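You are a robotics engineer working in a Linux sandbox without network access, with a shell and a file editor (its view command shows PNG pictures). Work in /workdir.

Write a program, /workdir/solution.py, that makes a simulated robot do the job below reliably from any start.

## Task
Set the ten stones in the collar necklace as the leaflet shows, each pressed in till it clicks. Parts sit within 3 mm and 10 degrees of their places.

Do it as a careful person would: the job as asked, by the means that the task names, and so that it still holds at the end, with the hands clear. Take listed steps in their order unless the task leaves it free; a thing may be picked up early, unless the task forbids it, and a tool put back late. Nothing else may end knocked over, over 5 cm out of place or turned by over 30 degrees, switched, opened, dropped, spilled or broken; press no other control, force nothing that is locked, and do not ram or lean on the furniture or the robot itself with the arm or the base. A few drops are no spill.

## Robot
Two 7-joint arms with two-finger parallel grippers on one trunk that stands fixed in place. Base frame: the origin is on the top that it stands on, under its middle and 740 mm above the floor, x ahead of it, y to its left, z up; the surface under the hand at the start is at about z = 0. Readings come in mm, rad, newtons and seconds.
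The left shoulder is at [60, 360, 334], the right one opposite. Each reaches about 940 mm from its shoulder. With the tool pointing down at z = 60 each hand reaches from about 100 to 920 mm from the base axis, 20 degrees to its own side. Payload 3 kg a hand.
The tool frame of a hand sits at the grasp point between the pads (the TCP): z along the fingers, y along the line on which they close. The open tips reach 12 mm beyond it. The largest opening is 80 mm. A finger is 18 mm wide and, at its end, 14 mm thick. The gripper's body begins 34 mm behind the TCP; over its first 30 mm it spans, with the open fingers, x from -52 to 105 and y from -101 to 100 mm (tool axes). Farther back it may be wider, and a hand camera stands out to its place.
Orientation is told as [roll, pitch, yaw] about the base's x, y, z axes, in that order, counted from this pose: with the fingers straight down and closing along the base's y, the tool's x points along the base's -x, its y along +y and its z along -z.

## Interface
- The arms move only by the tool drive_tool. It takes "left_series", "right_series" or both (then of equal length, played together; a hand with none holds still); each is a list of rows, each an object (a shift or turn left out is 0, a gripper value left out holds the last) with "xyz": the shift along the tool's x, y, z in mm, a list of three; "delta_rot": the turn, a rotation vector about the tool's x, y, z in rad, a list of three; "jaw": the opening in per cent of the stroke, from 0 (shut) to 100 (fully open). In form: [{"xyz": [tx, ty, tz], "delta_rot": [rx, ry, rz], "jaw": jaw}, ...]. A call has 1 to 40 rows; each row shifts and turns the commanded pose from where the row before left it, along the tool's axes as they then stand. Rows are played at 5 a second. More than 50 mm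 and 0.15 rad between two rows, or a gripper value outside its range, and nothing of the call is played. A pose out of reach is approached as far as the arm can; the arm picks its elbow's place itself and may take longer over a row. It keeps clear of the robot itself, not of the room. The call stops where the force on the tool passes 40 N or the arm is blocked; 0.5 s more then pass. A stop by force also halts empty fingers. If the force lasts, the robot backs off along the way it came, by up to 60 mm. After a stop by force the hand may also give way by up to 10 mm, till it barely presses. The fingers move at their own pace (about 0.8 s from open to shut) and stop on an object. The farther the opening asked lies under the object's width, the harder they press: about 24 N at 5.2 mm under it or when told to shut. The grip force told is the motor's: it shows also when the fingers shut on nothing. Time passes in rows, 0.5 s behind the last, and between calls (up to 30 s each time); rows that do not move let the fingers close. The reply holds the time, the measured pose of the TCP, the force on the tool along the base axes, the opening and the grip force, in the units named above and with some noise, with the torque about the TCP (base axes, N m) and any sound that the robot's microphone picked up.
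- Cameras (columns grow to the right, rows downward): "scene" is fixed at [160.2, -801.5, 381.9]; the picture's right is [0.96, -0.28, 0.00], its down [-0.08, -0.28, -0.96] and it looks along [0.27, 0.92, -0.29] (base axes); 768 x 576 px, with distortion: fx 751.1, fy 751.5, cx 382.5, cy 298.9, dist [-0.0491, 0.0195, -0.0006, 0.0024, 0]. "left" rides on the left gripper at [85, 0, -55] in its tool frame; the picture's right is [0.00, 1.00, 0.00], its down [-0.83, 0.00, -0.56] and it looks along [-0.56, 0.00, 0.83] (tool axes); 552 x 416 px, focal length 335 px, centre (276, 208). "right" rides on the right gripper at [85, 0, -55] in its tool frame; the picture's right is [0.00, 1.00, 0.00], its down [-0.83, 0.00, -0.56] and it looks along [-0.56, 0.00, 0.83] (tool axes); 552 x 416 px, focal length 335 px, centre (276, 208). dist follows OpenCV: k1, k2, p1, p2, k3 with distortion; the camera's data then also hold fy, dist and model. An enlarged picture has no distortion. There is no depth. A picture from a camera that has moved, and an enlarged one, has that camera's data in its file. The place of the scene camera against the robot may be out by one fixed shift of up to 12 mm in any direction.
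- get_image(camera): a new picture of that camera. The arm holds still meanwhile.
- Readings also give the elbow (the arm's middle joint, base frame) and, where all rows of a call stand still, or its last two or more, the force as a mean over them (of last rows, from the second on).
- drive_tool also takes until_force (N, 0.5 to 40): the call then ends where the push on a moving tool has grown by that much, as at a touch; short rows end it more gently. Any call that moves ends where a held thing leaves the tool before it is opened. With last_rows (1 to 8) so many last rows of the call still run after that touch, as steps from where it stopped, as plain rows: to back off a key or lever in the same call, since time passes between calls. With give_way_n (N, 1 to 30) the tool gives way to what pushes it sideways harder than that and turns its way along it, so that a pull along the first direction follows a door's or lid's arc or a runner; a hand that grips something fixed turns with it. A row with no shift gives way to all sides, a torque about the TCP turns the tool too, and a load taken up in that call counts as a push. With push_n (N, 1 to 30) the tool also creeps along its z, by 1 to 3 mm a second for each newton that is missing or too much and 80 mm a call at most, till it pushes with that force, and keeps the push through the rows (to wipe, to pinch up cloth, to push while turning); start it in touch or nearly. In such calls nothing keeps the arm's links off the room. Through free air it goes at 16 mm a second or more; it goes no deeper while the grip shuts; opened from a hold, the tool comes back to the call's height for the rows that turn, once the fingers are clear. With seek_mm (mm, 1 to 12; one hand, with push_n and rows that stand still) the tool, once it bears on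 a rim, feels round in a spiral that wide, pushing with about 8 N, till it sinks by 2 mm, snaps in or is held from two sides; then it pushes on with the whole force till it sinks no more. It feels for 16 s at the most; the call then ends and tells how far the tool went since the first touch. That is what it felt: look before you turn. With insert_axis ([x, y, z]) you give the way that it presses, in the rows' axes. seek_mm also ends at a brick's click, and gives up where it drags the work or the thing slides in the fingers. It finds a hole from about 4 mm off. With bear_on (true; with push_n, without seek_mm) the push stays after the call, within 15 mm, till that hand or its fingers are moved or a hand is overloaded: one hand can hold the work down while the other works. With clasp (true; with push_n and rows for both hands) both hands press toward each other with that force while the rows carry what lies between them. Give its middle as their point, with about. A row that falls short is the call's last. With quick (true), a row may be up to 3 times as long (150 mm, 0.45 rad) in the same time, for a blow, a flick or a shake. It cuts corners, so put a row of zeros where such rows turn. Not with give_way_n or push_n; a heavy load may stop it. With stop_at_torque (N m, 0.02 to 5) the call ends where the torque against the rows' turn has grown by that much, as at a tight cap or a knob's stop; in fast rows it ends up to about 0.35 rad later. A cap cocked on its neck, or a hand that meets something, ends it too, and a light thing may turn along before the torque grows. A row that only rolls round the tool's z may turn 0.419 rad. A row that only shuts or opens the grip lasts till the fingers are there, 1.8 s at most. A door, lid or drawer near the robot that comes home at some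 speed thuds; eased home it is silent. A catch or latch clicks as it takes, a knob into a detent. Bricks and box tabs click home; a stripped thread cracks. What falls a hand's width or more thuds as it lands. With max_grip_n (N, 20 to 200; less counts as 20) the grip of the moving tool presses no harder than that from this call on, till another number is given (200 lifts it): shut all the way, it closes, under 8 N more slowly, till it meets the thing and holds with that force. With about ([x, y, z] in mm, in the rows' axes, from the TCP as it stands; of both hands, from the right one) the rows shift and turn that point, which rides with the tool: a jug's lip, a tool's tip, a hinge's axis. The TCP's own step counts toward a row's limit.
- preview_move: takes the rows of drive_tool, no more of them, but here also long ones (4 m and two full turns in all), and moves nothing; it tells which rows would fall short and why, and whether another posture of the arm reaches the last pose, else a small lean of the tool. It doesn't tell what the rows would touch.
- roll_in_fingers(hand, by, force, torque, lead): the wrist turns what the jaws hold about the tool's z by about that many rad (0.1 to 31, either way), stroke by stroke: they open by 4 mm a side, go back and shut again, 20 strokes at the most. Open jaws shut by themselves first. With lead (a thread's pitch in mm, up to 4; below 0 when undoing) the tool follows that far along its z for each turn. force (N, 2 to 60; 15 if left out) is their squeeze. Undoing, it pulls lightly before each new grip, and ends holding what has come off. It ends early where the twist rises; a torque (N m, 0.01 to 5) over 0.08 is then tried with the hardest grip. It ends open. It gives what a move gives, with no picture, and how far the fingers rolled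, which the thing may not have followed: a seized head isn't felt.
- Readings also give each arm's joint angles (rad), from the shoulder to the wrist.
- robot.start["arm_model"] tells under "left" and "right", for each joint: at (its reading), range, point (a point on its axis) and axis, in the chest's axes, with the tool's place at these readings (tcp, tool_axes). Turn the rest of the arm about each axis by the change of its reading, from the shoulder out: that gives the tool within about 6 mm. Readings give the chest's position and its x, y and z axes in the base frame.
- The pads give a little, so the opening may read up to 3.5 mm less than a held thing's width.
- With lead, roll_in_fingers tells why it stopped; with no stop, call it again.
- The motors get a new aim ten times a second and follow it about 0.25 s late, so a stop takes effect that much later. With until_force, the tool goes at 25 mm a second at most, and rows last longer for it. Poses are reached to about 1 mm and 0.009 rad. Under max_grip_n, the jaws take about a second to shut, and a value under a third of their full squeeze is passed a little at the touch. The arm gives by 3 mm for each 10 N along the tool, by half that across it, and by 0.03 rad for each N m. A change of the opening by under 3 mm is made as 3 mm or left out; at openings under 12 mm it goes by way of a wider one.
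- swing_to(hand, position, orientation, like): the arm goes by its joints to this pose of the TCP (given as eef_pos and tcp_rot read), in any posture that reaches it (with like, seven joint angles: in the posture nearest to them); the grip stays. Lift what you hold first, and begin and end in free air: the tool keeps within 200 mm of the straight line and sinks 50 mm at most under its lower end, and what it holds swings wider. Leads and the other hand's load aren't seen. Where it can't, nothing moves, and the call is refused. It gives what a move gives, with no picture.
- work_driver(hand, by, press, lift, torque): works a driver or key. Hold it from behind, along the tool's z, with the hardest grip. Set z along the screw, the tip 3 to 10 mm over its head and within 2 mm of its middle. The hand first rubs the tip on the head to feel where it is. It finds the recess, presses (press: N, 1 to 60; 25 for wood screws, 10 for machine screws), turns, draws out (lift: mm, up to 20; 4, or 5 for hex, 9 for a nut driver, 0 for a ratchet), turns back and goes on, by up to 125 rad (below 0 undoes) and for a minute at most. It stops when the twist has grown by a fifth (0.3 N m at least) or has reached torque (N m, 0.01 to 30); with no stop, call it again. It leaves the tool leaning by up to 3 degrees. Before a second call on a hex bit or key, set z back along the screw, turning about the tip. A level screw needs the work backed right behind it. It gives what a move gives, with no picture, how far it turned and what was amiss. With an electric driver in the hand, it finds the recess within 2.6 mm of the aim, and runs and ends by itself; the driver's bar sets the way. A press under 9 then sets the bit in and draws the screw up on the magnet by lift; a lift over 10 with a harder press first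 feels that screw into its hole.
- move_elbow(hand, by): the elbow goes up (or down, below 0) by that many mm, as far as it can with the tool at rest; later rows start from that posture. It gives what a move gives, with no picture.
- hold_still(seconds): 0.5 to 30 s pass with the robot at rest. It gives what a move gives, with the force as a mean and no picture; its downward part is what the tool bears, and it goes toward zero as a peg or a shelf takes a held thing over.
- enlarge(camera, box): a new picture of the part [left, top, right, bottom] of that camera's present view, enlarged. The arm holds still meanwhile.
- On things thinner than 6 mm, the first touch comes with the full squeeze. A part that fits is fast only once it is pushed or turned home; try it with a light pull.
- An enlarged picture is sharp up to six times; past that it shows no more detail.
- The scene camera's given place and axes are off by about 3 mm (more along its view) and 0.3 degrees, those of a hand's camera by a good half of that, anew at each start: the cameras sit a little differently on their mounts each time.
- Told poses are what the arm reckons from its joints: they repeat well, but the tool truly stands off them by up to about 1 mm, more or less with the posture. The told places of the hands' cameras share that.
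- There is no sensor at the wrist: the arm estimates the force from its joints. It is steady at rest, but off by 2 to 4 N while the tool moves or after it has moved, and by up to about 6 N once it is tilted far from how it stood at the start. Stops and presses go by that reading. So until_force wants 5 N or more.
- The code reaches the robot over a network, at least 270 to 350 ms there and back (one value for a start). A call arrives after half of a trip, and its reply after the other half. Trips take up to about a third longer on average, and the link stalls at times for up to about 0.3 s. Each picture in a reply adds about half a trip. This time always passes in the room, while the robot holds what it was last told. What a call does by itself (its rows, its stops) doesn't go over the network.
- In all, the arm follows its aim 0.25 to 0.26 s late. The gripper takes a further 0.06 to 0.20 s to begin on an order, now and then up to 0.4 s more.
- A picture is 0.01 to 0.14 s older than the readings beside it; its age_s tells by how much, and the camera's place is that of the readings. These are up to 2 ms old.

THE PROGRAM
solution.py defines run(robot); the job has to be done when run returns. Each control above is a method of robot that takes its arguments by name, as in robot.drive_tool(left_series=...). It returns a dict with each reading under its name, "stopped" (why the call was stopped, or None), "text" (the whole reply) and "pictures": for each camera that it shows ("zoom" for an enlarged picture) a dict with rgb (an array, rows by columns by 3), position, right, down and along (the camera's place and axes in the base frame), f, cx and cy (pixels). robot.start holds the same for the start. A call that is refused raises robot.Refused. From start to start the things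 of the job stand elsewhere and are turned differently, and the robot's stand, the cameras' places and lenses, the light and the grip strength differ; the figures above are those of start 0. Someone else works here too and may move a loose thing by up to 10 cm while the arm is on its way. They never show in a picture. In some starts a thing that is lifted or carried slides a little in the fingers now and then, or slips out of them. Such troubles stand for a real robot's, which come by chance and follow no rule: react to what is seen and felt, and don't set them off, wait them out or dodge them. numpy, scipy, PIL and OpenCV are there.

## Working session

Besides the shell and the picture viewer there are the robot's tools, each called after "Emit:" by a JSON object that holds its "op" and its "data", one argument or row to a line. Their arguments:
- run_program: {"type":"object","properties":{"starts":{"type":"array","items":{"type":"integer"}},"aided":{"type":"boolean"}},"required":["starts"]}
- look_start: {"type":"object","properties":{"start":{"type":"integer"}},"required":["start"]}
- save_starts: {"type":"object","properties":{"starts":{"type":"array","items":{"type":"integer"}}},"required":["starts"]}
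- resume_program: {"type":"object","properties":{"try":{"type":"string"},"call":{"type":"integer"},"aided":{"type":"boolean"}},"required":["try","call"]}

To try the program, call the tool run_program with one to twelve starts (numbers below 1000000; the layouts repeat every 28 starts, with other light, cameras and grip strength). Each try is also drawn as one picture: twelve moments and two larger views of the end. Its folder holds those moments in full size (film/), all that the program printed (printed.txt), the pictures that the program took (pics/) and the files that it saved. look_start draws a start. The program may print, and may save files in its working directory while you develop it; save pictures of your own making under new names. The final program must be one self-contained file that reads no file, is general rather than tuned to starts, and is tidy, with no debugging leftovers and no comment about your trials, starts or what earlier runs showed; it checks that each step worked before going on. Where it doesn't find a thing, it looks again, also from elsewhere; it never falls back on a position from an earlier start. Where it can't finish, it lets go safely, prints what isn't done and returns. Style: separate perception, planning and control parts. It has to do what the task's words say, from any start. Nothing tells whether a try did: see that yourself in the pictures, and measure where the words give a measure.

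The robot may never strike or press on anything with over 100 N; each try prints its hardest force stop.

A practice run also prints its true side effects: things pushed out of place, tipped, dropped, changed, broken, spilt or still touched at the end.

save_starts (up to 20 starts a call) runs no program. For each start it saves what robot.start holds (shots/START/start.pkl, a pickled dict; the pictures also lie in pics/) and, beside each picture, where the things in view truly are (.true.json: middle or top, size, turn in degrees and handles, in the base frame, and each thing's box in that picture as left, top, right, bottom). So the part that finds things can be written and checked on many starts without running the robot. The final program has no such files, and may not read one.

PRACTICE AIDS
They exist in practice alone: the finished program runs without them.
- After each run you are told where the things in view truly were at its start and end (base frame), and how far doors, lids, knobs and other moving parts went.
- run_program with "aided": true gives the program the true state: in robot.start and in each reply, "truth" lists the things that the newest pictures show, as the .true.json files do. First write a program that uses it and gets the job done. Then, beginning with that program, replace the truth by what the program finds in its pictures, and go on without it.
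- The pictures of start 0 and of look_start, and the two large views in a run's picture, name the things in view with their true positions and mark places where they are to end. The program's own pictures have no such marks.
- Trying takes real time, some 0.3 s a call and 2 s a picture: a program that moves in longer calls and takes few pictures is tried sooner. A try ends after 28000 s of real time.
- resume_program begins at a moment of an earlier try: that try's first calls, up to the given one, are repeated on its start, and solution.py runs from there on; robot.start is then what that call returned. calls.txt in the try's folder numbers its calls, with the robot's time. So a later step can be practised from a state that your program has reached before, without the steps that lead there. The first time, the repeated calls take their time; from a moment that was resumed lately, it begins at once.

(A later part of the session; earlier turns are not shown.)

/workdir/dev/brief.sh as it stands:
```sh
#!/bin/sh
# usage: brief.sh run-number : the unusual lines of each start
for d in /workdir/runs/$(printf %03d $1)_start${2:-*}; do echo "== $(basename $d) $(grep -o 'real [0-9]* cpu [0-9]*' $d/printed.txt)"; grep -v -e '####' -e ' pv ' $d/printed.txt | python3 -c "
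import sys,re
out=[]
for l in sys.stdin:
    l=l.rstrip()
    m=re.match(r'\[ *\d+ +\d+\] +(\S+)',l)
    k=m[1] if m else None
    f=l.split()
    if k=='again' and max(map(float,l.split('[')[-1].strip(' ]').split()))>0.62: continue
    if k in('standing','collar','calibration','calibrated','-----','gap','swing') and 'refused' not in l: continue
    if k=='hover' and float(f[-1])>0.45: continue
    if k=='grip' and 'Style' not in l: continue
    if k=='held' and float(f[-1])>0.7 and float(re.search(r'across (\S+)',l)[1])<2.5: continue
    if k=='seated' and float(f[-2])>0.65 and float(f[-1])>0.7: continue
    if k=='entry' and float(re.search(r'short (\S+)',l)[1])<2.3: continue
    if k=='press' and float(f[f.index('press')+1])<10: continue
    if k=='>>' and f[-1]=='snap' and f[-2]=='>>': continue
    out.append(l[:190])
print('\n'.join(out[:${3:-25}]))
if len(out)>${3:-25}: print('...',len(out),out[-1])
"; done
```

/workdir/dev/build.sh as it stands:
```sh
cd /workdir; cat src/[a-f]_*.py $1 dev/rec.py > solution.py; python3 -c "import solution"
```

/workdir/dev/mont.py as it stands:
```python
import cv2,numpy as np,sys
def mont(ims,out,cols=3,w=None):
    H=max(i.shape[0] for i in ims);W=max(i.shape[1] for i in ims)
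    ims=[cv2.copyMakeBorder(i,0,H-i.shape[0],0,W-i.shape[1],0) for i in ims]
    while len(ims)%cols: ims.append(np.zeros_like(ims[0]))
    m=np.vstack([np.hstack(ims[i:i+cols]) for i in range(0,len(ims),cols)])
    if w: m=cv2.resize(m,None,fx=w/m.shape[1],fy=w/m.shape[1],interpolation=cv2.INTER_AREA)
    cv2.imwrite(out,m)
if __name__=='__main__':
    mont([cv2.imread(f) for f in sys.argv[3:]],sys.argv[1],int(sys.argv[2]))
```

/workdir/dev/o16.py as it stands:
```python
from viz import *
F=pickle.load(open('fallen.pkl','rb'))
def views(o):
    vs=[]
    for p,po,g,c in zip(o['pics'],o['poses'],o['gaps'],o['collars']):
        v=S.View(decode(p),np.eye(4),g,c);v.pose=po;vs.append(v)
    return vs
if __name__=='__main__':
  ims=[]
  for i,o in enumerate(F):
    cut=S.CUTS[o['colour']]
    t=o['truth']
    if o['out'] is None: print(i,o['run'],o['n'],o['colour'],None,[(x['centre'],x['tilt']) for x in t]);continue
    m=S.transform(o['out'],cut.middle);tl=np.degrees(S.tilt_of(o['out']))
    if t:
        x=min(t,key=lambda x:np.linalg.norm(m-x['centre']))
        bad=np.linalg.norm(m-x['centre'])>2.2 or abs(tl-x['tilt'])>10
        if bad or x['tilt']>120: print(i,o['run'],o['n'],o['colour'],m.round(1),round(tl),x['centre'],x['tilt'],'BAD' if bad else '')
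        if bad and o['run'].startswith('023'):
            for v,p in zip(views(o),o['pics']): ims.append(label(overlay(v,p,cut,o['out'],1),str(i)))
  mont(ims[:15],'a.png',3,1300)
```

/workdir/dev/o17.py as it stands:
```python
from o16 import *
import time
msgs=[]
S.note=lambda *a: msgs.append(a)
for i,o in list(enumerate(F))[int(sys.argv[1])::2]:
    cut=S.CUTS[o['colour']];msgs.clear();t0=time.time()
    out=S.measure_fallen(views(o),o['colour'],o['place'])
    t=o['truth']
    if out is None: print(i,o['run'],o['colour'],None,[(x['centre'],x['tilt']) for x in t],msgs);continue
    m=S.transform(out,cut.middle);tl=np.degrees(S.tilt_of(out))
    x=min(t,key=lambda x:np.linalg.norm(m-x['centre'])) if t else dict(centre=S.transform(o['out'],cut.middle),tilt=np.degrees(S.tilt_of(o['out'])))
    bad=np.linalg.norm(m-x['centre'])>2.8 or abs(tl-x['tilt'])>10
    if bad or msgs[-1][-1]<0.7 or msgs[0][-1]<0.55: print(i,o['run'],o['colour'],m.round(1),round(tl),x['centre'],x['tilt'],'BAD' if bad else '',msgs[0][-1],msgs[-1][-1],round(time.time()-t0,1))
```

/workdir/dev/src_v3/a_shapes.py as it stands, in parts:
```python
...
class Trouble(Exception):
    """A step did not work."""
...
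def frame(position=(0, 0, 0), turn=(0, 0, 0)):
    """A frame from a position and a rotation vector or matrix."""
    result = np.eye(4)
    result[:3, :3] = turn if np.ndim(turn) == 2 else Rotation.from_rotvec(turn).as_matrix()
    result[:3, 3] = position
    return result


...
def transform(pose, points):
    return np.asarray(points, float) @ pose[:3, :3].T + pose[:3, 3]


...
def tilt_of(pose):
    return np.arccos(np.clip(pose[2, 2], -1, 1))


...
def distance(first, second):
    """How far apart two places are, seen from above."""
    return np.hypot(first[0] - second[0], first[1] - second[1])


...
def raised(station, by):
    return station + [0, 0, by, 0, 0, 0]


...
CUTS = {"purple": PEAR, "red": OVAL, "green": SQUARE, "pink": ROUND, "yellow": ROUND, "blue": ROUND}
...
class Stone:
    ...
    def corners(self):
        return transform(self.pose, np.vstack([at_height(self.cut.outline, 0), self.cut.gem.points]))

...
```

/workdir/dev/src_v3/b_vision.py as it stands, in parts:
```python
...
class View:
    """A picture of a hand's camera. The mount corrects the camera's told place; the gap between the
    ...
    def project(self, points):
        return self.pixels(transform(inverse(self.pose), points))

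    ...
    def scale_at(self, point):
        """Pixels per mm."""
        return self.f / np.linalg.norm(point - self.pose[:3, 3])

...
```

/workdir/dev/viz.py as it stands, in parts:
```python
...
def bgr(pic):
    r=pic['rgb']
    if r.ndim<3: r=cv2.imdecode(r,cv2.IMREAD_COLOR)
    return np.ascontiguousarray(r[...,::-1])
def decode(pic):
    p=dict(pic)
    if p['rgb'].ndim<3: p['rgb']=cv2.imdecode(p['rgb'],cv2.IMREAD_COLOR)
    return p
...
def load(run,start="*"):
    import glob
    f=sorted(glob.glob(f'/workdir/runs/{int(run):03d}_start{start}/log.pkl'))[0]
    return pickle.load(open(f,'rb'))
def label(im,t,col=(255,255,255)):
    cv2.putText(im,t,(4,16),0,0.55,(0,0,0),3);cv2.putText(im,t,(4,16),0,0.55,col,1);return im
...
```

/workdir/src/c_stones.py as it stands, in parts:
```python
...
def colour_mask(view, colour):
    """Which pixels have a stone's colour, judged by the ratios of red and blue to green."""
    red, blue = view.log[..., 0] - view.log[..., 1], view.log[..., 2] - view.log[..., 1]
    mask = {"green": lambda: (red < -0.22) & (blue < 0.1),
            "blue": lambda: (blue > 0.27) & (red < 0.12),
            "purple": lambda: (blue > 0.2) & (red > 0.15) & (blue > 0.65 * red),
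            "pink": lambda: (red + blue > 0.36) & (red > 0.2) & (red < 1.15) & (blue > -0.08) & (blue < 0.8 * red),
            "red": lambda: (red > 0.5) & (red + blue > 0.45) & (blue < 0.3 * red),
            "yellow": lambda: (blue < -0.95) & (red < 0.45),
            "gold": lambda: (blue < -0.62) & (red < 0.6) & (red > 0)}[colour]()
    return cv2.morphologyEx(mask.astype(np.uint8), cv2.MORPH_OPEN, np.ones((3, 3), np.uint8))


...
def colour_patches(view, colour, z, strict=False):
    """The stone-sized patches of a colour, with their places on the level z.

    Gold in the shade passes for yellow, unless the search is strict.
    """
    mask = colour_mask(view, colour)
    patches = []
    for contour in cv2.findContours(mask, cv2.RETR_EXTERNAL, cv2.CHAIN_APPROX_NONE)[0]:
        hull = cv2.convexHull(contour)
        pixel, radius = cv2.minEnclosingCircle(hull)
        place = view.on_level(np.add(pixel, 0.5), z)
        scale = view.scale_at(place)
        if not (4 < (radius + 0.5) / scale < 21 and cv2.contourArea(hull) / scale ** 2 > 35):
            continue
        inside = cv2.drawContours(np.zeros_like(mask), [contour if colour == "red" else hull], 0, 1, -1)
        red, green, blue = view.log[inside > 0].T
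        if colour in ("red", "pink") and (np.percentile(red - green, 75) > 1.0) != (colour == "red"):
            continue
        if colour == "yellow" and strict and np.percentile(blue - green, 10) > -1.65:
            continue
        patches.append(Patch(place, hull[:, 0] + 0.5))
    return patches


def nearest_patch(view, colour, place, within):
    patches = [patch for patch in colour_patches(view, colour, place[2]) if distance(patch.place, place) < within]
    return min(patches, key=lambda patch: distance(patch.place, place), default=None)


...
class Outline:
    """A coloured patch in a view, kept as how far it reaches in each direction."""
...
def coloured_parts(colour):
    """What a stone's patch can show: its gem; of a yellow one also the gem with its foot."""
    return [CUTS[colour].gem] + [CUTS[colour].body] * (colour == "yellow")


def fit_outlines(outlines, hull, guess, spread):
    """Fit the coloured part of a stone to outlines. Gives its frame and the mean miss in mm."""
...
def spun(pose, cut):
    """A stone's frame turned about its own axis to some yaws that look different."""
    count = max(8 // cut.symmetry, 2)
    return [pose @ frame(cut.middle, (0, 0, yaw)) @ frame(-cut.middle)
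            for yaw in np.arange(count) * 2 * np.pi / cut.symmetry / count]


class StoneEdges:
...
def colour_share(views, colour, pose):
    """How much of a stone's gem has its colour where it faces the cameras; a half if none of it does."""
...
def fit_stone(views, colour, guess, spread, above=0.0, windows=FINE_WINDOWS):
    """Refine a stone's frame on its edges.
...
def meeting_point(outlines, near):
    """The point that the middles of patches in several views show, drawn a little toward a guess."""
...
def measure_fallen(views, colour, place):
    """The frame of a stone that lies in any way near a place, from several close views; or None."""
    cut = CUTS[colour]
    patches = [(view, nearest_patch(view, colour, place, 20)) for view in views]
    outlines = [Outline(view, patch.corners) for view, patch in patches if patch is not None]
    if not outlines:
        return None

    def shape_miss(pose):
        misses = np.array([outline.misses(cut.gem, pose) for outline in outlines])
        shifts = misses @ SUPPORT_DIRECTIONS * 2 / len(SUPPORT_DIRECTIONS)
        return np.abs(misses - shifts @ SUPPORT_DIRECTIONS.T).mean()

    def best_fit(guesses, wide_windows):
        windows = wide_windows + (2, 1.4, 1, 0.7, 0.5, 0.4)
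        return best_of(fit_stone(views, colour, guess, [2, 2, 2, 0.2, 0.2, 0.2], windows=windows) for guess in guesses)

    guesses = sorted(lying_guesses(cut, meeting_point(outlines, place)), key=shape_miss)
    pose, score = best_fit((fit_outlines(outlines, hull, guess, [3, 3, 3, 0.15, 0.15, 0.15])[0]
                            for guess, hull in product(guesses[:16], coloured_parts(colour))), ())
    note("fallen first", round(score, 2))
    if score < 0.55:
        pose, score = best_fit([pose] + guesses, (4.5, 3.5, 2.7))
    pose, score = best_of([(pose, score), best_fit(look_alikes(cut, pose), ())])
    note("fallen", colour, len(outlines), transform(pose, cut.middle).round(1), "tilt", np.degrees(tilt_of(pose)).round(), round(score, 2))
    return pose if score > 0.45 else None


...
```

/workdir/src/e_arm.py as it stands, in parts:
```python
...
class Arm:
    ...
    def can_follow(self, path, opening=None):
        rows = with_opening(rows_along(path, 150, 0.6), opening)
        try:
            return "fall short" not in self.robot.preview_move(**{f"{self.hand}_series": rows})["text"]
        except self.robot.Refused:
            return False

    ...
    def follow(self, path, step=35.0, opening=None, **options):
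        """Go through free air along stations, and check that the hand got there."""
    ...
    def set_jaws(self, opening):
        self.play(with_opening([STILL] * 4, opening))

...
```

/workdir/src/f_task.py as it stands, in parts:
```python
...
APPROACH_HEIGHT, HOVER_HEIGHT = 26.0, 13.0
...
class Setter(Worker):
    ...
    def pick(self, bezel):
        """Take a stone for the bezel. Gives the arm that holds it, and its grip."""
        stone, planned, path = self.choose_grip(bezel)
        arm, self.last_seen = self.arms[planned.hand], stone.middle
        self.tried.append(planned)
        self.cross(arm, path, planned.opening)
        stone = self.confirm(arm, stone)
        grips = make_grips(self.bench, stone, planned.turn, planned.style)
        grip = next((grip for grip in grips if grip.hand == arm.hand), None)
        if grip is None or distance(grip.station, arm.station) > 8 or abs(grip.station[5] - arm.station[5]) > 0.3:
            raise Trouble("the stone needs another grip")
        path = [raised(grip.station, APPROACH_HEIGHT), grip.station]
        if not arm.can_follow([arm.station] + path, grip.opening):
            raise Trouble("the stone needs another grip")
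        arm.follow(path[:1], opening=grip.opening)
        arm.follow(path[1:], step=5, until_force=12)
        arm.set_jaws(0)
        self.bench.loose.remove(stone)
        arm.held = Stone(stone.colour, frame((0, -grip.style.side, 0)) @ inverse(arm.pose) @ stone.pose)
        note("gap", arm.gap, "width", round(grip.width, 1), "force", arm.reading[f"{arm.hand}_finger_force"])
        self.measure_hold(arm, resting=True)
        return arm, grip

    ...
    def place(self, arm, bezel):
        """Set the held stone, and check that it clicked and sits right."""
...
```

Emit:
{"op": "run_program", "data": {
  "starts": [20,9],
  "aided": true
}}

```text
start 20: the program ran to its end; ended at 4298 s after 2927 calls; force stops 0; side effects: none; picture: runs/024_start20/film.png
truly, at the start (base frame, mm): oval stone middle [319.0, -182.0, 8.0], turned -49.0 degrees; pear stone middle [396.0, 158.0, 8.0], turned -172.0 degrees; square stone middle [272.0, 191.0, 8.0], turned -157.0 degrees; round stone middle [301.0, 302.0, 8.0], turned -78.0 degrees; round stone middle [517.0, -105.0, 8.0], turned 130.0 degrees; square stone middle [408.0, -334.0, 8.0], turned 174.0 degrees; round stone middle [278.0, 136.0, 8.0], turned 43.0 degrees; round stone middle [304.0, -302.0, 8.0], turned 74.0 degrees; round stone middle [519.0, 125.0, 8.0], turned 77.0 degrees; leaflet middle [659.0, -96.0, 133.0], turned -92.0 degrees; sealed paste carton middle [690.0, 360.0, 45.0], turned -86.0 degrees
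truly, at the end (base frame, mm): oval stone middle [319.0, -182.0, 8.0], turned -49.0 degrees; pear stone middle [396.0, 158.0, 8.0], turned -172.0 degrees; square stone middle [315.0, -3.0, 31.0], turned 0.0 degrees; round stone middle [352.0, -3.0, 28.0], turned 25.0 degrees; round stone middle [301.0, 302.0, 8.0], turned -78.0 degrees; round stone middle [403.0, 14.0, 28.0], turned 10.0 degrees; square stone middle [408.0, -334.0, 8.0], turned 174.0 degrees; round stone middle [338.0, 26.0, 31.0], turned 43.0 degrees; round stone middle [304.0, -302.0, 8.0], turned 74.0 degrees; round stone middle [519.0, 125.0, 8.0], turned 77.0 degrees; sealed paste carton middle [690.0, 360.0, 45.0], turned -86.0 degrees; leaflet middle [659.0, -96.0, 133.0], turned -92.0 degrees
#################################################################################################################################################################################################################################################################################################################################################################################################################################################################################################################################################################################################################################################################################################################################################################################################################################################################################################################################################################################################################################################################################################################################################################################################################################################################################################################################################################################################################################################################################################################################################################################################################################################################################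################################################################################################################################################################################################################################################################################################################################################################################################################################################################################################################################################################################################################################################################################################################################################################################################################################################################################################# real 2250 cpu 67

start 9: the program ran to its end; ended at 612 s after 462 calls; force stops 1, the hardest at 40 N; side effects: none; picture: runs/024_start9/film.png
truly, at the start (base frame, mm): oval stone middle [100.0, -197.0, 8.0], turned 122.0 degrees; pear stone middle [332.0, 132.0, 8.0], turned -14.0 degrees; square stone middle [412.0, 294.0, 8.0], turned -162.0 degrees; round stone middle [371.0, -244.0, 8.0], turned 179.0 degrees; round stone middle [516.0, 220.0, 8.0], turned -73.0 degrees; round stone middle [184.0, -173.0, 8.0], turned -124.0 degrees; square stone middle [305.0, -227.0, 8.0], turned -113.0 degrees; round stone middle [312.0, 173.0, 8.0], turned -96.0 degrees; round stone middle [377.0, -291.0, 8.0], turned 126.0 degrees; round stone middle [455.0, 209.0, 8.0], turned -25.0 degrees; sealed paste carton middle [690.0, 360.0, 45.0], turned -86.0 degrees; leaflet middle [636.0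, -82.0, 133.0], turned -95.0 degrees; end loop middle [425.0, -656.0, 16.0], turned -90.0 degrees
truly, at the end (base frame, mm): oval stone middle [100.0, -197.0, 8.0], turned 122.0 degrees; pear stone middle [332.0, 132.0, 8.0], turned -14.0 degrees; square stone middle [412.0, 294.0, 8.0], turned -162.0 degrees; round stone middle [371.0, -244.0, 8.0], turned 179.0 degrees; round stone middle [516.0, 220.0, 8.0], turned -73.0 degrees; round stone middle [368.0, -125.0, 31.0], turned -140.0 degrees; square stone middle [315.0, -3.0, 31.0], turned 0.0 degrees; round stone middle [337.0, 26.0, 31.0], turned 180.0 degrees; round stone middle [377.0, -291.0, 8.0], turned 126.0 degrees; round stone middle [277.0, -4.0, 31.0], turned 0.0 degrees; sealed paste carton middle [690.0, 360.0, 45.0], turned -86.0 degrees; leaflet middle [636.0, -82.0, 133.0], turned -95.0 degrees
########################################################################################################################################################################################################################################################################################################################################################################################################################################################################################################################################################################################################################################################################################################################################################################################################################################################################################################################################################################################################################################################################################################################################################################################################################################################################################################################################################################################################################################################################################################################################################################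########################################################################################################################################################################################################################################################################################################################################################################################################################################################################################################################################################################################################################################################################################################################################################################################################################################################################################################################################################################################################### real 356 cpu 17
```

```bash
cd /workdir; sh dev/brief.sh 24 9 70 | grep -v "still lies\|fallen first" | cut -c1-150; sh dev/brief.sh 24 20 400 | grep -v "still lies\|fallen first" | cut -c1-150 | awk 'NR<=70'
```

```text
== 024_start9 real 356 cpu 17
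[ 94   117] grip left [312.51 176.25  16.43  -0.55  -0.07  -1.44] 16.4 30 22.08 4 Style(pitch=-0.55, along=0, side=0, high=False)
[ 96   122] again blue [-0.6  0.1 -0. ] [0.]
exp the stone is no longer where it was
[124   166] grip left [ 184.57 -169.78   16.43   -0.54   -0.1    -1.4 ] 16.4 30 23.0 4 Style(pitch=-0.55, along=0, side=0, high=False)
[135   188] put down [387.24 -44.55  36.92   0.46   0.46  -0.79] tilt 1.2
[158   225] fallen pink 3 [385.1 -42.4  28.4] tilt 90.0 0.8
[164   238] grip left [382.7  -40.02  36.06  -0.28  -0.28  -0.78] 16.4 30 4.98 4 Style(pitch=-0.4, along=0, side=0, high=False)
[171   248] held pink [ 2.54 -1.74 -0.58] across 0.65 [-3.9  3.1 -1.3] 0.69
[175   258] put down [386.78 -39.76  36.82   0.     0.65  -0.  ] tilt 2.6
[196   294] fallen pink 3 [386.2 -36.8  27. ] tilt 180.0 0.89
[204   314] LEFT on its head in right yellow stone
[332   556] grip right [ 305.98 -226.55   16.43    0.51   -0.21    1.18] 18.0 32 22.89 4 Style(pitch=-0.55, along=4, side=0, high=False)
[338   565]    >> stopped in row 6 (right hand): the force on the tool passed its limit at 40 N (the readings are from after the stop); the commanded 
exp the right hand stopped in row 6 (right hand): the force on the tool passed its limit at 40 N (the readings are from after the stop); the commanded
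['left blue stone', 'left pink stone', 'left green stone']
elbows 424.0 -410.9
== 024_start20 real 2250 cpu 67
[ 84   110] grip left [280.41 141.3   16.43  -0.55   0.03  -1.63] 16.4 30 22.17 4 Style(pitch=-0.55, along=0, side=0, high=False)
[ 95   131] put down [388.33 -45.46  37.18   0.46   0.46  -0.79] tilt 1.2
[119   172] fallen blue 3 [385.9 -42.   28.5] tilt 90.0 0.76
[125   186] grip left [383.5  -39.71  36.06  -0.28  -0.29  -0.76] 16.5 30 4.52 4 Style(pitch=-0.4, along=0, side=0, high=False)
[136   206] put down [424.13 -40.43  36.36   0.     0.78  -0.  ] tilt 2.79
[157   242] fallen blue 3 [422.2 -40.6  26.8] tilt 180.0 0.67
[167   265] LEFT on its head in left blue stone
[297   527] lag [-0.56   1.279  5.948  0.001  0.002  0.005]
left blue stone: the right hand did not get to its place
[302   536] put down [383.38 -39.87  38.73  -0.     0.     0.39] tilt 0.0
[420   775]    >> stopped in row 9 (right hand): the held thing left the tool; the commanded pose is now the measured one
left blue stone: the right hand stopped in row 9 (right hand): the held thing left the tool; the commanded pose is now the measured one
[542  1018] lag [-0.149  1.692  5.479  0.004  0.001  0.002]
left blue stone: the right hand did not get to its place
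[547  1026] put down [383.93 -39.65  37.52  -0.    -0.     0.  ] tilt 0.0
[669  1270] lag [ 0.818  1.158  5.742  0.007 -0.004 -0.   ]
left blue stone: the right hand did not get to its place
[674  1279] put down [383.13 -39.47  38.87  -0.    -0.01   0.  ] tilt 0.01
[796  1532] lag [ 1.027 -0.61   5.311 -0.003 -0.004 -0.005]
left blue stone: the left hand did not get to its place
[801  1540] put down [384.3  -40.39  37.66  -0.    -0.    -0.  ] tilt 0.0
[878  1686] fallen blue 1 [337.5  27.5  29.8] tilt 159.0 0.39
[934  1816] lag [ 0.052  1.989  5.786  0.004 -0.004  0.006]
left blue stone: the right hand did not get to its place
[939  1825] put down [384.03 -39.13  38.88   0.    -0.     0.39] tilt 0.0
[1062  2076] lag [ 1.65  -0.263  5.649  0.001 -0.002  0.002]
left blue stone: the left hand did not get to its place
[1067  2084] put down [383.93 -40.51  38.22   0.     0.    -0.  ] tilt 0.0
[1201  2351] lag [ 0.025  0.981  5.431  0.002 -0.002  0.007]
left blue stone: the right hand did not get to its place
[1206  2360] put down [382.53 -39.5   38.76  -0.    -0.    -0.  ] tilt 0.0
[1325  2608] lag [ 0.396  0.307  5.476 -0.002 -0.006 -0.003]
left blue stone: the left hand did not get to its place
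[1330  2617] put down [383.12 -40.6   39.3   -0.    -0.01   0.  ] tilt 0.0
[1469  2899] lag [ 0.635  0.833  5.558  0.008 -0.002  0.003]
left blue stone: the right hand did not get to its place
[1474  2908] put down [383.82 -39.49  38.97   0.    -0.     0.39] tilt 0.0
[1593  3155] lag [ 1.754 -0.794  5.284 -0.003  0.002 -0.002]
left blue stone: the left hand did not get to its place
[1598  3164] put down [382.63 -40.51  37.5   -0.    -0.     0.  ] tilt 0.0
[1729  3428] lag [ 0.853  0.319  5.579  0.005 -0.001  0.008]
left blue stone: the right hand did not get to its place
[1734  3437] put down [382.61 -39.74  38.27  -0.    -0.    -0.  ] tilt 0.0
[1857  3688] lag [ 2.036 -1.042  5.343 -0.    -0.001 -0.005]
left blue stone: the left hand did not get to its place
[1862  3697] put down [384.79 -40.45  37.46  -0.    -0.01  -0.  ] tilt 0.0
[1980  3946] lag [ 0.701  1.335  5.605  0.005 -0.003  0.007]
left blue stone: the right hand did not get to its place
[1982  3953] grip right [ 518.65 -104.66   13.5     0.      0.     -0.08] 16.4 30 28.9 4 Style(pitch=0.0, along=0, side=0, high=False)
[1993  3973] put down [422.53 -40.06  36.36   0.     0.78   0.  ] tilt 0.77
[2001  3981] grip right [411.56 -40.93  36.43   0.14   0.53   2.89] 17.0 31 20.27 4 Style(pitch=-0.55, along=0, side=0, high=False)
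[2013  4008] put down [424.19 -39.36  36.36   0.     0.78   0.  ] tilt 1.36
[2032  4036] fallen pink 3 [422.3 -39.2  28.3] tilt 90.0 0.81
[2039  4051] grip left [418.99 -39.16  36.06   0.    -0.4    0.  ] 17.0 31 5.49 4 Style(pitch=-0.4, along=0, side=0, high=False)
[2047  4062] held pink [-0.79  1.08  1.44] across 1.6 [-4.6  4.9  3.9] 0.7
[2051  4072] put down [421.04 -39.89  36.5    0.     0.78   0.  ] tilt 2.82
[2055  4078] lag [-1.242  1.085 -2.603  0.006 -0.004 -0.006]
exp the left hand did not get to its place
[2076  4113] fallen pink 3 [420.6 -38.6  26.8] tilt 180.0 0.91
[2076  4113] grip right [423.48 -39.88  36.43   0.23   0.5    2.71] 16.4 30 19.16 4 Style(pitch=-0.55, along=0, side=0, high=False)
[2089  4140]    >> stopped in row 6 (right hand): the force on the tool changed by as much as was asked; the commanded pose now lies on the row's line
left pink stone: the right hand stopped in row 6 (right hand): the force on the tool changed by as much as was asked; the commanded pose now lies on t
[2092  4145]    >> stopped in row 6 (right hand): the force on the tool changed by as much as was asked; the commanded pose now lies on the row's line
left pink stone: the right hand stopped in row 6 (right hand): the force on the tool changed by as much as was asked; the commanded pose now lies on t
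[2095  4151]    >> stopped in row 6 (right hand): the force on the tool changed by as much as was asked; the commanded pose now lies on the row's line
left pink stone: the right hand stopped in row 6 (right hand): the force on the tool changed by as much as was asked; the commanded pose now lies on t
[2098  4157]    >> stopped in row 6 (right hand): the force on the tool changed by as much as was asked; the commanded pose now lies on the row's line
left pink stone: the right hand stopped in row 6 (right hand): the force on the tool changed by as much as was asked; the commanded pose now lies on t
[2101  4162]    >> stopped in row 6 (right hand): the force on the tool changed by as much as was asked; the commanded pose now lies on the row's line
```

```bash
cd /workdir; grep -v '####' runs/024_start9/printed.txt | awk '/^\[33[0-9]/' | cut -c1-200; grep -E ' 5(5[6-9]|6[0-9])\.[0-9] s' runs/024_start9/calls.txt; grep -v '####' runs/024_start20/printed.txt | awk '/^\[20(5[1-9]|7[6-9]|8[0-9]|9[0-5])/' | cut -c1-200;  sh dev/brief.sh 24 20 900 | grep -v "still lies\|fallen first" | cut -c1-130 | awk 'NR>70' | grep -v "changed by as" | head -50;  grep -E ' 4(07[2-9]|13[0-9]|14[0-5])\.[0-9] s' runs/024_start20/calls.txt; ls runs/024_start9/film
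```

```text
[331   554] swing [ 0.26 -0.38  0.    2.51 -0.    1.01  0.18] [-0.01  0.    0.   -0.    0.01 -0.   -0.01]
[332   556] grip right [ 305.98 -226.55   16.43    0.51   -0.21    1.18] 18.0 32 22.89 4 Style(pitch=-0.55, along=4, side=0, high=False)
[334   560] standing green [ 305.7 -226.    -0.9] 66.5 1.0 0.15 0.71
[334   560] again green [-0.2  0.8  0. ] [0.59 0.71]
[336   560] standing pink [441.   21.1   1.8] -26.5 0.0 4.79 0.0
[336   560] standing pink [441.   21.1   1.8] -26.5 0.0 4.79 0.0
[338   565]    >> stopped in row 6 (right hand): the force on the tool passed its limit at 40 N (the readings are from after the stop); the commanded pose is now the measured one 
420 556.1 s preview_move
421 559.9 s drive_tool
422 560.2 s enlarge
423 560.7 s get_image
424 561.1 s enlarge
425 561.9 s preview_move
426 562.9 s drive_tool
427 565.3 s drive_tool
428 566.6 s drive_tool
429 566.9 s preview_move
430 569.4 s drive_tool
[2051  4072] put down [421.04 -39.89  36.5    0.     0.78   0.  ] tilt 2.82
[2055  4078] lag [-1.242  1.085 -2.603  0.006 -0.004 -0.006]
[2056  4079] swing [ 0.04  0.92  0.74  1.75 -0.09  1.26  0.78] [ 0.02 -0.01 -0.02  0.    0.02 -0.   -0.01]
[2058  4082] swing [0.23 0.72 0.52 1.77 0.15 1.39 0.67] [-0.01 -0.04  0.   -0.    0.03 -0.01 -0.02]
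[2059  4084] swing [0.45 0.66 0.26 1.77 0.3  1.42 0.56] [-0.02 -0.04  0.02  0.01  0.02 -0.02 -0.01]
[2076  4113] fallen first 0.91
[2076  4113] fallen pink 3 [420.6 -38.6  26.8] tilt 180.0 0.91
[2076  4113] grip right [423.48 -39.88  36.43   0.23   0.5    2.71] 16.4 30 19.16 4 Style(pitch=-0.55, along=0, side=0, high=False)
[2078  4123] still lies [-0.4  0.1  0.3] 0.85
[2080  4123] standing pink [424.5 -40.3  18.9] -6.9 1.0 1.31 0.43
[2080  4123] standing pink [424.4 -40.3  18.9] -3.5 1.0 1.31 0.48
[2081  4123] standing yellow [300.9 303.9   0.5] 15.8 1.0 1.17 0.97
[2081  4123] standing yellow [296.2 312.3  -0.8] 21.9 1.0 1.24 0.68
[2081  4123] standing yellow [296.2 312.3  -0.8] 21.9 1.0 1.24 0.68
[2082  4123] standing blue [369.1  -3.1  20.3] 16.9 1.0 0.95 0.38
[2082  4123] standing blue [369.1  -3.1  20.3] 16.2 1.0 0.95 0.34
[2085  4131] gap 15.5 width 16.4 force 42.0
[2086  4131] held pink [ 0.82  0.4  -0.12] across 0.73 [-0.9  3.1 -2.3] 0.93
[2089  4140]    >> stopped in row 6 (right hand): the force on the tool changed by as much as was asked; the commanded pose now lies on the row's line, as far along as the tool got 
[2092  4145]    >> stopped in row 6 (right hand): the force on the tool changed by as much as was asked; the commanded pose now lies on the row's line, as far along as the tool got 
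[2095  4151]    >> stopped in row 6 (right hand): the force on the tool changed by as much as was asked; the commanded pose now lies on the row's line, as far along as the tool got 
[2126  4210] grip right [273.91 193.37  16.43  -0.21   0.51   3.53] 18.0 32 23.56 4 Style(pitch=-0.55, along=4, side=0, high=False
[2140  4238] put down [384.56 -40.42  36.56   0.5   -0.     1.57] tilt 0.0
['left green stone']
elbows 413.0 -412.0
2770 4072.9 s drive_tool
2771 4075.1 s drive_tool
2772 4076.5 s drive_tool
2773 4078.3 s drive_tool
2774 4079.4 s swing_to
2810 4131.1 s drive_tool
2811 4131.4 s enlarge
2812 4133.4 s drive_tool
2813 4133.7 s preview_move
2814 4137.2 s drive_tool
2815 4139.5 s drive_tool
2816 4141.3 s drive_tool
2817 4141.8 s preview_move
2818 4143.0 s drive_tool
2819 4145.4 s drive_tool
00_0s.png
01_23s.png
02_57s.png
03_79s.png
04_102s.png
05_145s.png
06_184s.png
07_258s.png
08_320s.png
09_400s.png
10_560s.png
11_612s.png
```

```bash
cd /workdir; grep -v '####' runs/024_start9/printed.txt | awk '/^\[3(39|4[0-9])/' | cut -c1-200; cat > solution.py <<'E'
def run(robot):
    print(robot.start['text'][:900])
    robot.get_image(camera='scene');robot.get_image(camera='right');robot.get_image(camera='left')
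E
```

```text
[341   571] grip left [ 305.65 -225.96   18.8     0.      0.     -1.98] 18.0 32 2.48 4 
[343   577] standing green [ 305.5 -226.8   -0.1] -22.8 1.0 0.05 0.78
[343   577] again green [-0.1 -0.8  0. ] [0.78 0.78]
[347   583] gap 16.8 width 18.0 force 33.9
[348   583] held green [ 1.96 -1.33 -0.33] across 2.34 [ 0.3 -0.4  0.6] 0.81
```

Emit:
{"op": "resume_program", "data": {
  "try": "024_start9",
  "call": 427
}}

```text
start 9: the program ran to its end; ended at 567 s after 3 calls; force stops 1, the hardest at 40 N; side effects: none; picture: runs/025_start9/film.png
truly, at the start (base frame, mm): oval stone middle [100.0, -197.0, 8.0], turned 122.0 degrees; pear stone middle [332.0, 132.0, 8.0], turned -14.0 degrees; square stone middle [412.0, 294.0, 8.0], turned -162.0 degrees; round stone middle [371.0, -244.0, 8.0], turned 179.0 degrees; round stone middle [516.0, 220.0, 8.0], turned -73.0 degrees; round stone middle [184.0, -173.0, 8.0], turned -124.0 degrees; square stone middle [305.0, -227.0, 8.0], turned -113.0 degrees; round stone middle [312.0, 173.0, 8.0], turned -96.0 degrees; round stone middle [377.0, -291.0, 8.0], turned 126.0 degrees; round stone middle [455.0, 209.0, 8.0], turned -25.0 degrees; sealed paste carton middle [690.0, 360.0, 45.0], turned -86.0 degrees; leaflet middle [636.0, -82.0, 133.0], turned -95.0 degrees; end loop middle [425.0, -656.0, 16.0], turned -90.0 degrees
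truly, at the end (base frame, mm): oval stone middle [100.0, -197.0, 8.0], turned 122.0 degrees; pear stone middle [332.0, 132.0, 8.0], turned -14.0 degrees; square stone middle [412.0, 294.0, 8.0], turned -162.0 degrees; round stone middle [371.0, -244.0, 8.0], turned 179.0 degrees; round stone middle [516.0, 220.0, 8.0], turned -73.0 degrees; round stone middle [368.0, -125.0, 31.0], turned -140.0 degrees; square stone middle [305.0, -227.0, 8.0], turned -113.0 degrees; round stone middle [337.0, 26.0, 31.0], turned 180.0 degrees; round stone middle [277.0, -4.0, 31.0], turned 0.0 degrees; leaflet middle [636.0, -82.0, 133.0], turned -95.0 degrees; sealed paste carton middle [690.0, 360.0, 45.0], turned -86.0 degrees
t: 565.3
left_eef_pos: [539.7, 360.0, 420.0]
left_tcp_rot: [-0.002, 0.0, 0.0]
left_ft_force: [1.7, 0.7, -1.2]
left_wrist_torque: [-0.13, 0.18, 0.26]
left_finger_gap: 22.6
left_finger_force: 0.2
left_joint angles: [0.145, -0.257, -0.133, 2.122, -0.033, 1.274, 0.028]
left_elbow: [60.0, 371.2, 660.3]
right_eef_pos: [305.8, -226.8, 15.1]
right_tcp_rot: [0.0, -0.55, 1.164]
right_ft_force: [0.8, -0.4, -0.3]
right_wrist_torque: [0.01, -0.02, -0.15]
right_finger_gap: 32.4
right_finger_force: 0.1
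right_joint angles: [0.583, 0.255, -0.138, 2.868, 2.361, 0.557, -3.065]
right_elbow: [198.9, -281.9, 619.0]
right joints allow a turn about the tool's z of: [6.109, -0.698]
chest position: [0.0, 0.2, 334.0]
chest axes: [[1.0, 0.0, 0.0], [0.0, 1.0, 0.0], [0.0, 0.0, 1.0]]
stops so far: 1, the hardest at 40 N
stopped in row 6 (right hand): the force on the tool passed its limit at 40 N (the readings are fro
```

```bash
cd /workdir; sh dev/build.sh; cd dev; cat > o19.py <<'E'
from viz import *
D=load(24,20)
ims=[]
P=np.array([337.5,26,31.])
for L in D['log']:
    if 168<=L['n']<=295 and 'views_round' in L['who'] and L['pic']['f']>400:
        v=S.View(decode(L['pic']),np.eye(4),80,None)
        u=v.project(P);r=int(18*v.scale_at(P))
        if not (r<u[0]<552-r and r<u[1]<416-r): continue
        x,y=u.astype(int)
        lg=v.log[y-r:y+r,x-r:x+r];red=lg[...,0]-lg[...,1];blue=lg[...,2]-lg[...,1];m=blue>0.2
        if m.sum(): print(L['n'],round(v.scale_at(P),2),m.sum(),'red',np.percentile(red[m],[10,50,90]).round(2),'blue',np.percentile(blue[m],[10,50,90]).round(2),np.exp(lg[m]).mean(0)-8)
        ims.append(label(cv2.resize(bgr(L['pic'])[y-r:y+r,x-r:x+r],(240,240)),str(L['n'])))
mont(ims[:10],'a.png',5)
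# purple and blue elsewhere
del D
from o16 import F,views
for o in F:
    if o['colour'] in('purple','blue') and o['out'] is not None:
        v=views(o)[0];P=S.transform(o['out'],S.CUTS[o['colour']].middle);x,y=v.project(P).astype(int);r=int(16*v.scale_at(P))
        lg=v.log[max(y-r,0):y+r,max(x-r,0):x+r];red=lg[...,0]-lg[...,1];blue=lg[...,2]-lg[...,1];m=blue>0.25
        if m.sum()>20 and S.tilt_of(o['out'])>3: print(o['run'],o['colour'],m.sum(),'red/blue',np.percentile((red/blue)[m],[10,50,90]).round(2),'blue',np.percentile(blue[m],[10,50,90]).round(2))
E
python3 o19.py
```

```text
234 7.53 1729 red [-0.08  0.01  0.14] blue [0.3  0.46 0.53] [33.563 32.521 54.701]
236 7.62 1805 red [-0.09  0.    0.16] blue [0.24 0.48 0.54] [38.507 36.649 60.053]
240 7.74 1573 red [0.16 0.2  0.34] blue [0.27 0.41 0.49] [43.109 32.599 51.975]
247 7.65 1754 red [-0.06  0.03  0.17] blue [0.25 0.45 0.53] [39.948 37.443 60.172]
252 7.44 1835 red [-0.1  -0.01  0.15] blue [0.27 0.48 0.54] [40.221 38.87  63.482]
257 7.81 1561 red [0.18 0.23 0.34] blue [0.27 0.4  0.49] [41.803 30.83  49.201]
263 4.44 530 red [-0.06  0.05  0.17] blue [0.28 0.44 0.54] [32.752 30.636 51.547]
265 4.29 569 red [-0.12  0.04  0.19] blue [0.25 0.46 0.56] [37.871 36.335 60.269]
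267 4.39 500 red [0.17 0.22 0.3 ] blue [0.26 0.36 0.45] [44.065 33.273 51.246]
269 4.29 527 red [-0.07  0.08  0.26] blue [0.27 0.44 0.51] [35.334 31.331 51.178]
018_start13 purple 2331 red/blue [0.73 0.78 0.9 ] blue [0.38 0.85 1.08]
018_start13 purple 2352 red/blue [0.68 0.72 0.84] blue [0.36 0.87 1.07]
018_start13 purple 2416 red/blue [0.67 0.72 0.85] blue [0.37 0.76 1.07]
018_start13 purple 2393 red/blue [0.67 0.72 0.86] blue [0.38 0.76 1.08]
018_start13 purple 4460 red/blue [0.73 0.77 0.8 ] blue [0.55 1.15 1.22]
018_start13 purple 2324 red/blue [0.68 0.72 0.85] blue [0.36 0.68 1.08]
018_start13 purple 2515 red/blue [0.7  0.74 0.84] blue [0.4  0.85 1.07]
020_start13 purple 3544 red/blue [0.74 0.77 0.81] blue [0.52 1.08 1.14]
020_start13 blue 2512 red/blue [-0.99 -0.79 -0.39] blue [0.42 0.78 0.84]
020_start16 purple 4072 red/blue [0.7  0.76 0.78] blue [0.5  1.13 1.2 ]
021_start23 blue 2268 red/blue [-0.58 -0.42 -0.1 ] blue [0.34 0.63 0.72]
023_start16 blue 2543 red/blue [-0.92 -0.76 -0.33] blue [0.43 0.78 0.86]
023_start20 purple 2613 red/blue [0.69 0.74 0.78] blue [0.48 0.95 1.13]
```

View /workdir/dev/a.png

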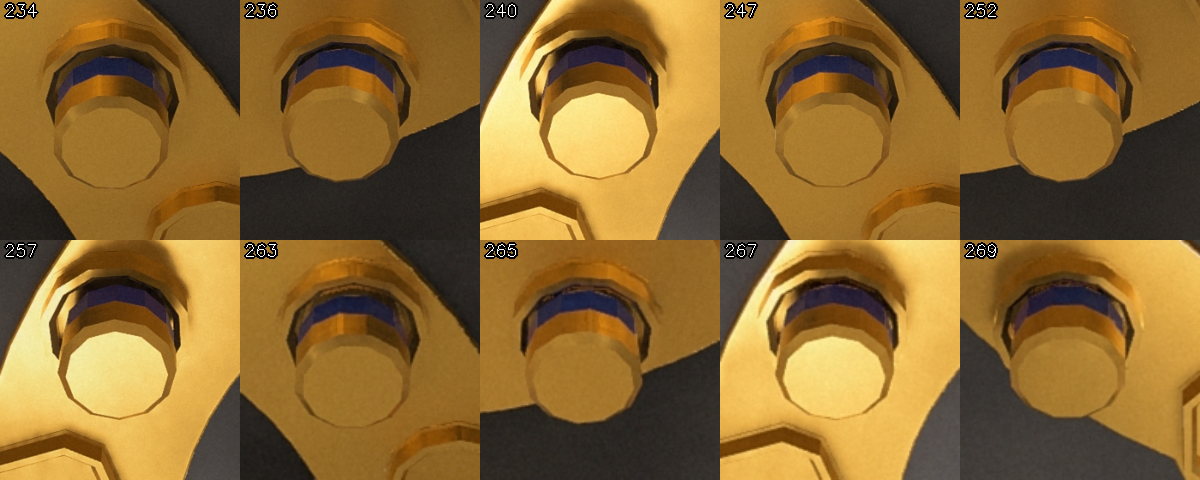

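```bash
cd /workdir; cp solution.py dev/sol_old.py; python3 - <<'E'
p='src/c_stones.py'; s=open(p).read()
s=s.replace('"blue": lambda: (blue > 0.27) & (red < 0.12),','"blue": lambda: (blue > 0.27) & (red < 0.45 * blue),')
s=s.replace("cv2.contourArea(hull) / scale ** 2 > 35)","cv2.contourArea(hull) > 20 + 18 * scale ** 2)")
open(p,'w').write(s)
p='src/f_task.py'; s=open(p).read()
s=s.replace("        arm.follow(path[1:], step=5, until_force=12)\n        arm.set_jaws(0)","        arm.follow([raised(grip.station, height) for height in (3, 1, 0)], step=5, until_force=12)\n        arm.set_jaws(0)")
s=s.replace('''        path = [raised(grip.station, APPROACH_HEIGHT), grip.station]
        if not arm.can_follow([arm.station] + path, grip.opening):
            raise Trouble("the stone needs another grip")
        arm.follow(path[:1], opening=grip.opening)
''','''        above = raised(grip.station, APPROACH_HEIGHT)
        if not arm.can_follow([arm.station, above, grip.station], grip.opening):
            raise Trouble("the stone needs another grip")
        arm.follow([above], opening=grip.opening)
''')
open(p,'w').write(s)
E
sh dev/build.sh; cd dev; cat > o20.py <<'E'
from viz import *
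import sol_old as O, glob, collections
S.note=O.note=lambda *a: None
cnt=collections.Counter();ims=[]
for f in sorted(glob.glob('/workdir/runs/021_*/log.pkl'))+sorted(glob.glob('/workdir/runs/017_*/log.pkl')):
    D=pickle.load(open(f,'rb'))
    for L in D['log']:
        if not({'look_around','calibrate'}&set(L['who'])): continue
        p=decode(L['pic']);v=S.View(p,np.eye(4),80,None);w=O.View(p,np.eye(4),80,None)
        for col in S.CUTS:
            a=S.colour_patches(v,col,20,True);b=O.colour_patches(w,col,20,True)
            cnt[col,'n']+=len(b)
            for tag,x,y in(('new',a,b),('gone',b,a)):
                for q in x:
                    if all(S.distance(q.place,r.place)>6 for r in y):
                        cnt[col,tag,v.f>400]+=1
                        if tag=='new' and v.f>400 and len(ims)<400:
                            u=q.corners.mean(0).astype(int);im=cv2.copyMakeBorder(bgr(p),70,70,70,70,0)[u[1]:u[1]+140,u[0]:u[0]+140].copy();ims.append(label(im,col))
print(sorted(cnt.items()))
mont(ims[::max(len(ims)//24,1)][:24],'a.png',8)
E
python3 o20.py; cat > o21.py <<'E'
from viz import *
D=load(24,20)
for c in [c for c in D['calls'] if c['fn']=='measure_fallen' and c['out'] is None and c['args'][0]=='blue' and S.distance(c['args'][1],(337,26))<20][:4]:
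    vs=[]
    for i,po,g,co in zip(c['pics'],c['poses'],c['gaps'],c['collars']):
        v=S.View(decode(D['log'][i]['pic']),np.eye(4),g,co);v.pose=po;vs.append(v)
    S.measure_fallen(vs,*c['args'])
E
python3 o21.py
```

```text
[(('blue', 'gone', False), 23), (('blue', 'n'), 389), (('blue', 'new', False), 1), (('blue', 'new', True), 3), (('green', 'gone', False), 62), (('green', 'gone', True), 1), (('green', 'n'), 430), (('green', 'new', False), 1), (('green', 'new', True), 3), (('pink', 'gone', False), 70), (('pink', 'gone', True), 1), (('pink', 'n'), 471), (('pink', 'new', False), 6), (('pink', 'new', True), 2), (('purple', 'gone', False), 67), (('purple', 'n'), 299), (('purple', 'new', False), 1), (('red', 'gone', False), 60), (('red', 'n'), 232), (('yellow', 'gone', False), 1), (('yellow', 'n'), 565), (('yellow', 'new', False), 12), (('yellow', 'new', True), 64)]
[  0     0] fallen first 0.3
[  0     0] fallen blue 2 [337.2  26.5  27.9] tilt 159.0 0.39
[  0     0] fallen first 0.33
[  0     0] fallen blue 2 [339.3  27.   29.4] tilt 163.0 0.39
[  0     0] fallen first 0.33
[  0     0] fallen blue 2 [338.9  27.6  29.5] tilt 160.0 0.38
[  0     0] fallen first 0.29
[  0     0] fallen blue 2 [339.1  27.7  30. ] tilt 160.0 0.29
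```

View /workdir/dev/a.png

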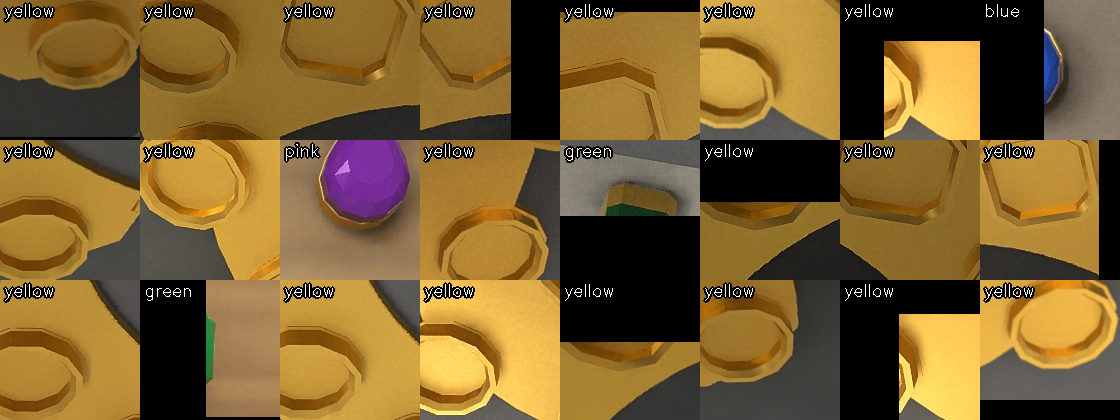

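```bash
cd /workdir/dev; cat > o21.py <<'E'
from viz import *
D=load(24,20)
cut=S.ROUND;ims=[]
for c in [c for c in D['calls'] if c['fn']=='measure_fallen' and c['out'] is None and c['args'][0]=='blue' and S.distance(c['args'][1],(337,26))<20][:2]:
    vs=[]
    for i,po,g,co in zip(c['pics'],c['poses'],c['gaps'],c['collars']):
        v=S.View(decode(D['log'][i]['pic']),np.eye(4),g,co);v.pose=po;vs.append(v)
    print(c['args'][1], [(p.place.round(1)) for v in vs for p in [S.nearest_patch(v,'blue',c['args'][1],20)] if p])
    for g in S.spun(S.frame((338.5,26.3,30.4),(np.pi,0,0))@S.frame(-cut.middle),cut):
        p,s=S.fit_stone(vs,'blue',g,[2,2,2,.2,.2,.2],windows=(2,1.4,1,.7,.5,.4));print(S.transform(p,cut.middle),np.degrees(S.tilt_of(p)),s,S.colour_share(vs,'blue',p))
    ol=[S.Outline(v,p.corners) for v in vs for p in [S.nearest_patch(v,'blue',c['args'][1],20)] if p]
    print('meet',S.meeting_point(ol,c['args'][1]))
E
python3 o21.py
```

```text
[331.168  23.002  34.27 ] [array([329.8,  26.2,  34.3]), array([339.7,  16.9,  34.3])]
[338.61   26.194  30.599] 179.81230763129827 0.8226495726495726 0.7815913727934979
[338.61   26.192  30.642] 179.84991639721585 0.8471337579617835 0.6489099234974209
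meet [337.802  25.739  20.33 ]
[337.817  17.713  34.27 ] [array([329.6,  25.9,  34.3]), array([341.4,  17.9,  34.3])]
[338.605  26.068  30.29 ] 179.66375680055444 0.7956989247311828 0.7146914359102486
[338.606  26.06   30.337] 179.8072615589677 0.8181818181818182 0.7160395247704883
meet [338.681  26.526  19.039]
```

```bash
cd /workdir; python3 - <<'E'
p='src/c_stones.py'; s=open(p).read()
s=s.replace("cv2.contourArea(hull) > 20 + 18 * scale ** 2)","cv2.contourArea(hull) / scale ** 2 > least_area)")
s=s.replace('''    Gold in the shade passes for yellow, unless the search is strict.
    """
    mask = colour_mask(view, colour)
''','''    In the shade little shows of a blue gem, and gold passes for yellow unless the search is strict.
    """
    mask, least_area = colour_mask(view, colour), 18 if colour == "blue" else 35
''')
s=s.replace('''    pose, score = best_fit((fit_outlines(outlines, hull, guess, [3, 3, 3, 0.15, 0.15, 0.15])[0]
                            for guess, hull in product(guesses[:16], coloured_parts(colour))), ())
''','''    likeliest = [fit_outlines(outlines, hull, guess, [3, 3, 3, 0.15, 0.15, 0.15])[0]
                 for guess, hull in product(guesses[:16], coloured_parts(colour))]
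    pose, score = best_fit(likeliest + [guess for guess in guesses if tilt_of(guess) > 3], ())
''')
open(p,'w').write(s)
E
sh dev/build.sh; cd dev;  cat > o21.py <<'E'
from viz import *
D=load(24,20)
for c in [c for c in D['calls'] if c['fn']=='measure_fallen' and c['out'] is None and c['args'][0]=='blue' and S.distance(c['args'][1],(337,26))<20][:4]:
    vs=[]
    for i,po,g,co in zip(c['pics'],c['poses'],c['gaps'],c['collars']):
        v=S.View(decode(D['log'][i]['pic']),np.eye(4),g,co);v.pose=po;vs.append(v)
    S.measure_fallen(vs,*c['args'])
E
python3 o21.py; python3 o20.py 2>&1 | head -1 | cut -c1-600;  python3 o17.py 0 > o17a.txt & python3 o17.py 1 > o17b.txt; wait; cat o17a.txt o17b.txt | sort -n | cut -c1-120
```

```text
[  0     0] fallen first 0.85
[  0     0] fallen blue 2 [338.6  26.2  30.6] tilt 180.0 0.85
[  0     0] fallen first 0.82
[  0     0] fallen blue 2 [338.6  26.1  30.3] tilt 180.0 0.82
[  0     0] fallen first 0.33
[  0     0] fallen blue 2 [338.9  27.6  29.5] tilt 160.0 0.38
[  0     0] fallen first 0.85
[  0     0] fallen blue 2 [338.7  26.2  30.7] tilt 180.0 0.85
[(('blue', 'n'), 389), (('blue', 'new', False), 56), (('blue', 'new', True), 3), (('green', 'n'), 430), (('pink', 'n'), 471), (('purple', 'n'), 299), (('red', 'n'), 232), (('yellow', 'n'), 565)]
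1 017_start6 green [314.3  -2.3  32.1] 0 [314.263  -2.263  32.055] 0.4500286038934828  0.68 0.68 2.6
12 018_start13 green [ 399.6 -114.1   30.8] 21 [398.0, -114.0, 30.0] 21  0.6 0.6 2.5
13 018_start13 yellow [ 339.8 -202.7    8.6] 136 [339.0, -203.0, 9.0] 136  0.59 0.59 4.7
15 018_start13 yellow [ 212.2 -209.2    8.7] 91 [211.0, -210.0, 9.0] 90  0.35 0.75 12.7
19 018_start16 pink [ 50.5 -16.7   8. ] 90 [52.0, -16.0, 8.0] 90  0.69 0.69 1.9
22 018_start16 blue [276.7 146.7  28.5] 91 [279.0, 146.0, 29.0] 90  0.64 0.64 2.9
24 020_start13 purple [421.7 -42.7  27.2] 180 [420.0, -43.0, 28.0] 180  0.66 0.66 4.2
28 020_start13 green [423.6 -38.4  28.6] 92 [422.0, -39.0, 29.0] 90  0.52 0.6 9.2
31 020_start13 blue [384.5 -39.   27.3] 180 [383.0, -39.0, 28.0] 180  0.63 0.63 2.2
32 020_start13 blue [421.6 -38.1  28.8] 90 [421.0, -38.0, 29.0] 90  0.62 0.62 2.0
38 020_start16 green [353.6  61.1  30.5] 90 [354.0, 61.0, 31.0] 90  0.67 0.67 2.1
65 023_start20 green [385.9 -35.   28.8] 91 [384.0, -35.0, 29.0] 90  0.69 0.69 1.9
66 023_start20 blue [388.8 -41.1  28. ] 90 [387.0, -41.0, 28.0] 90  0.68 0.68 1.9
```

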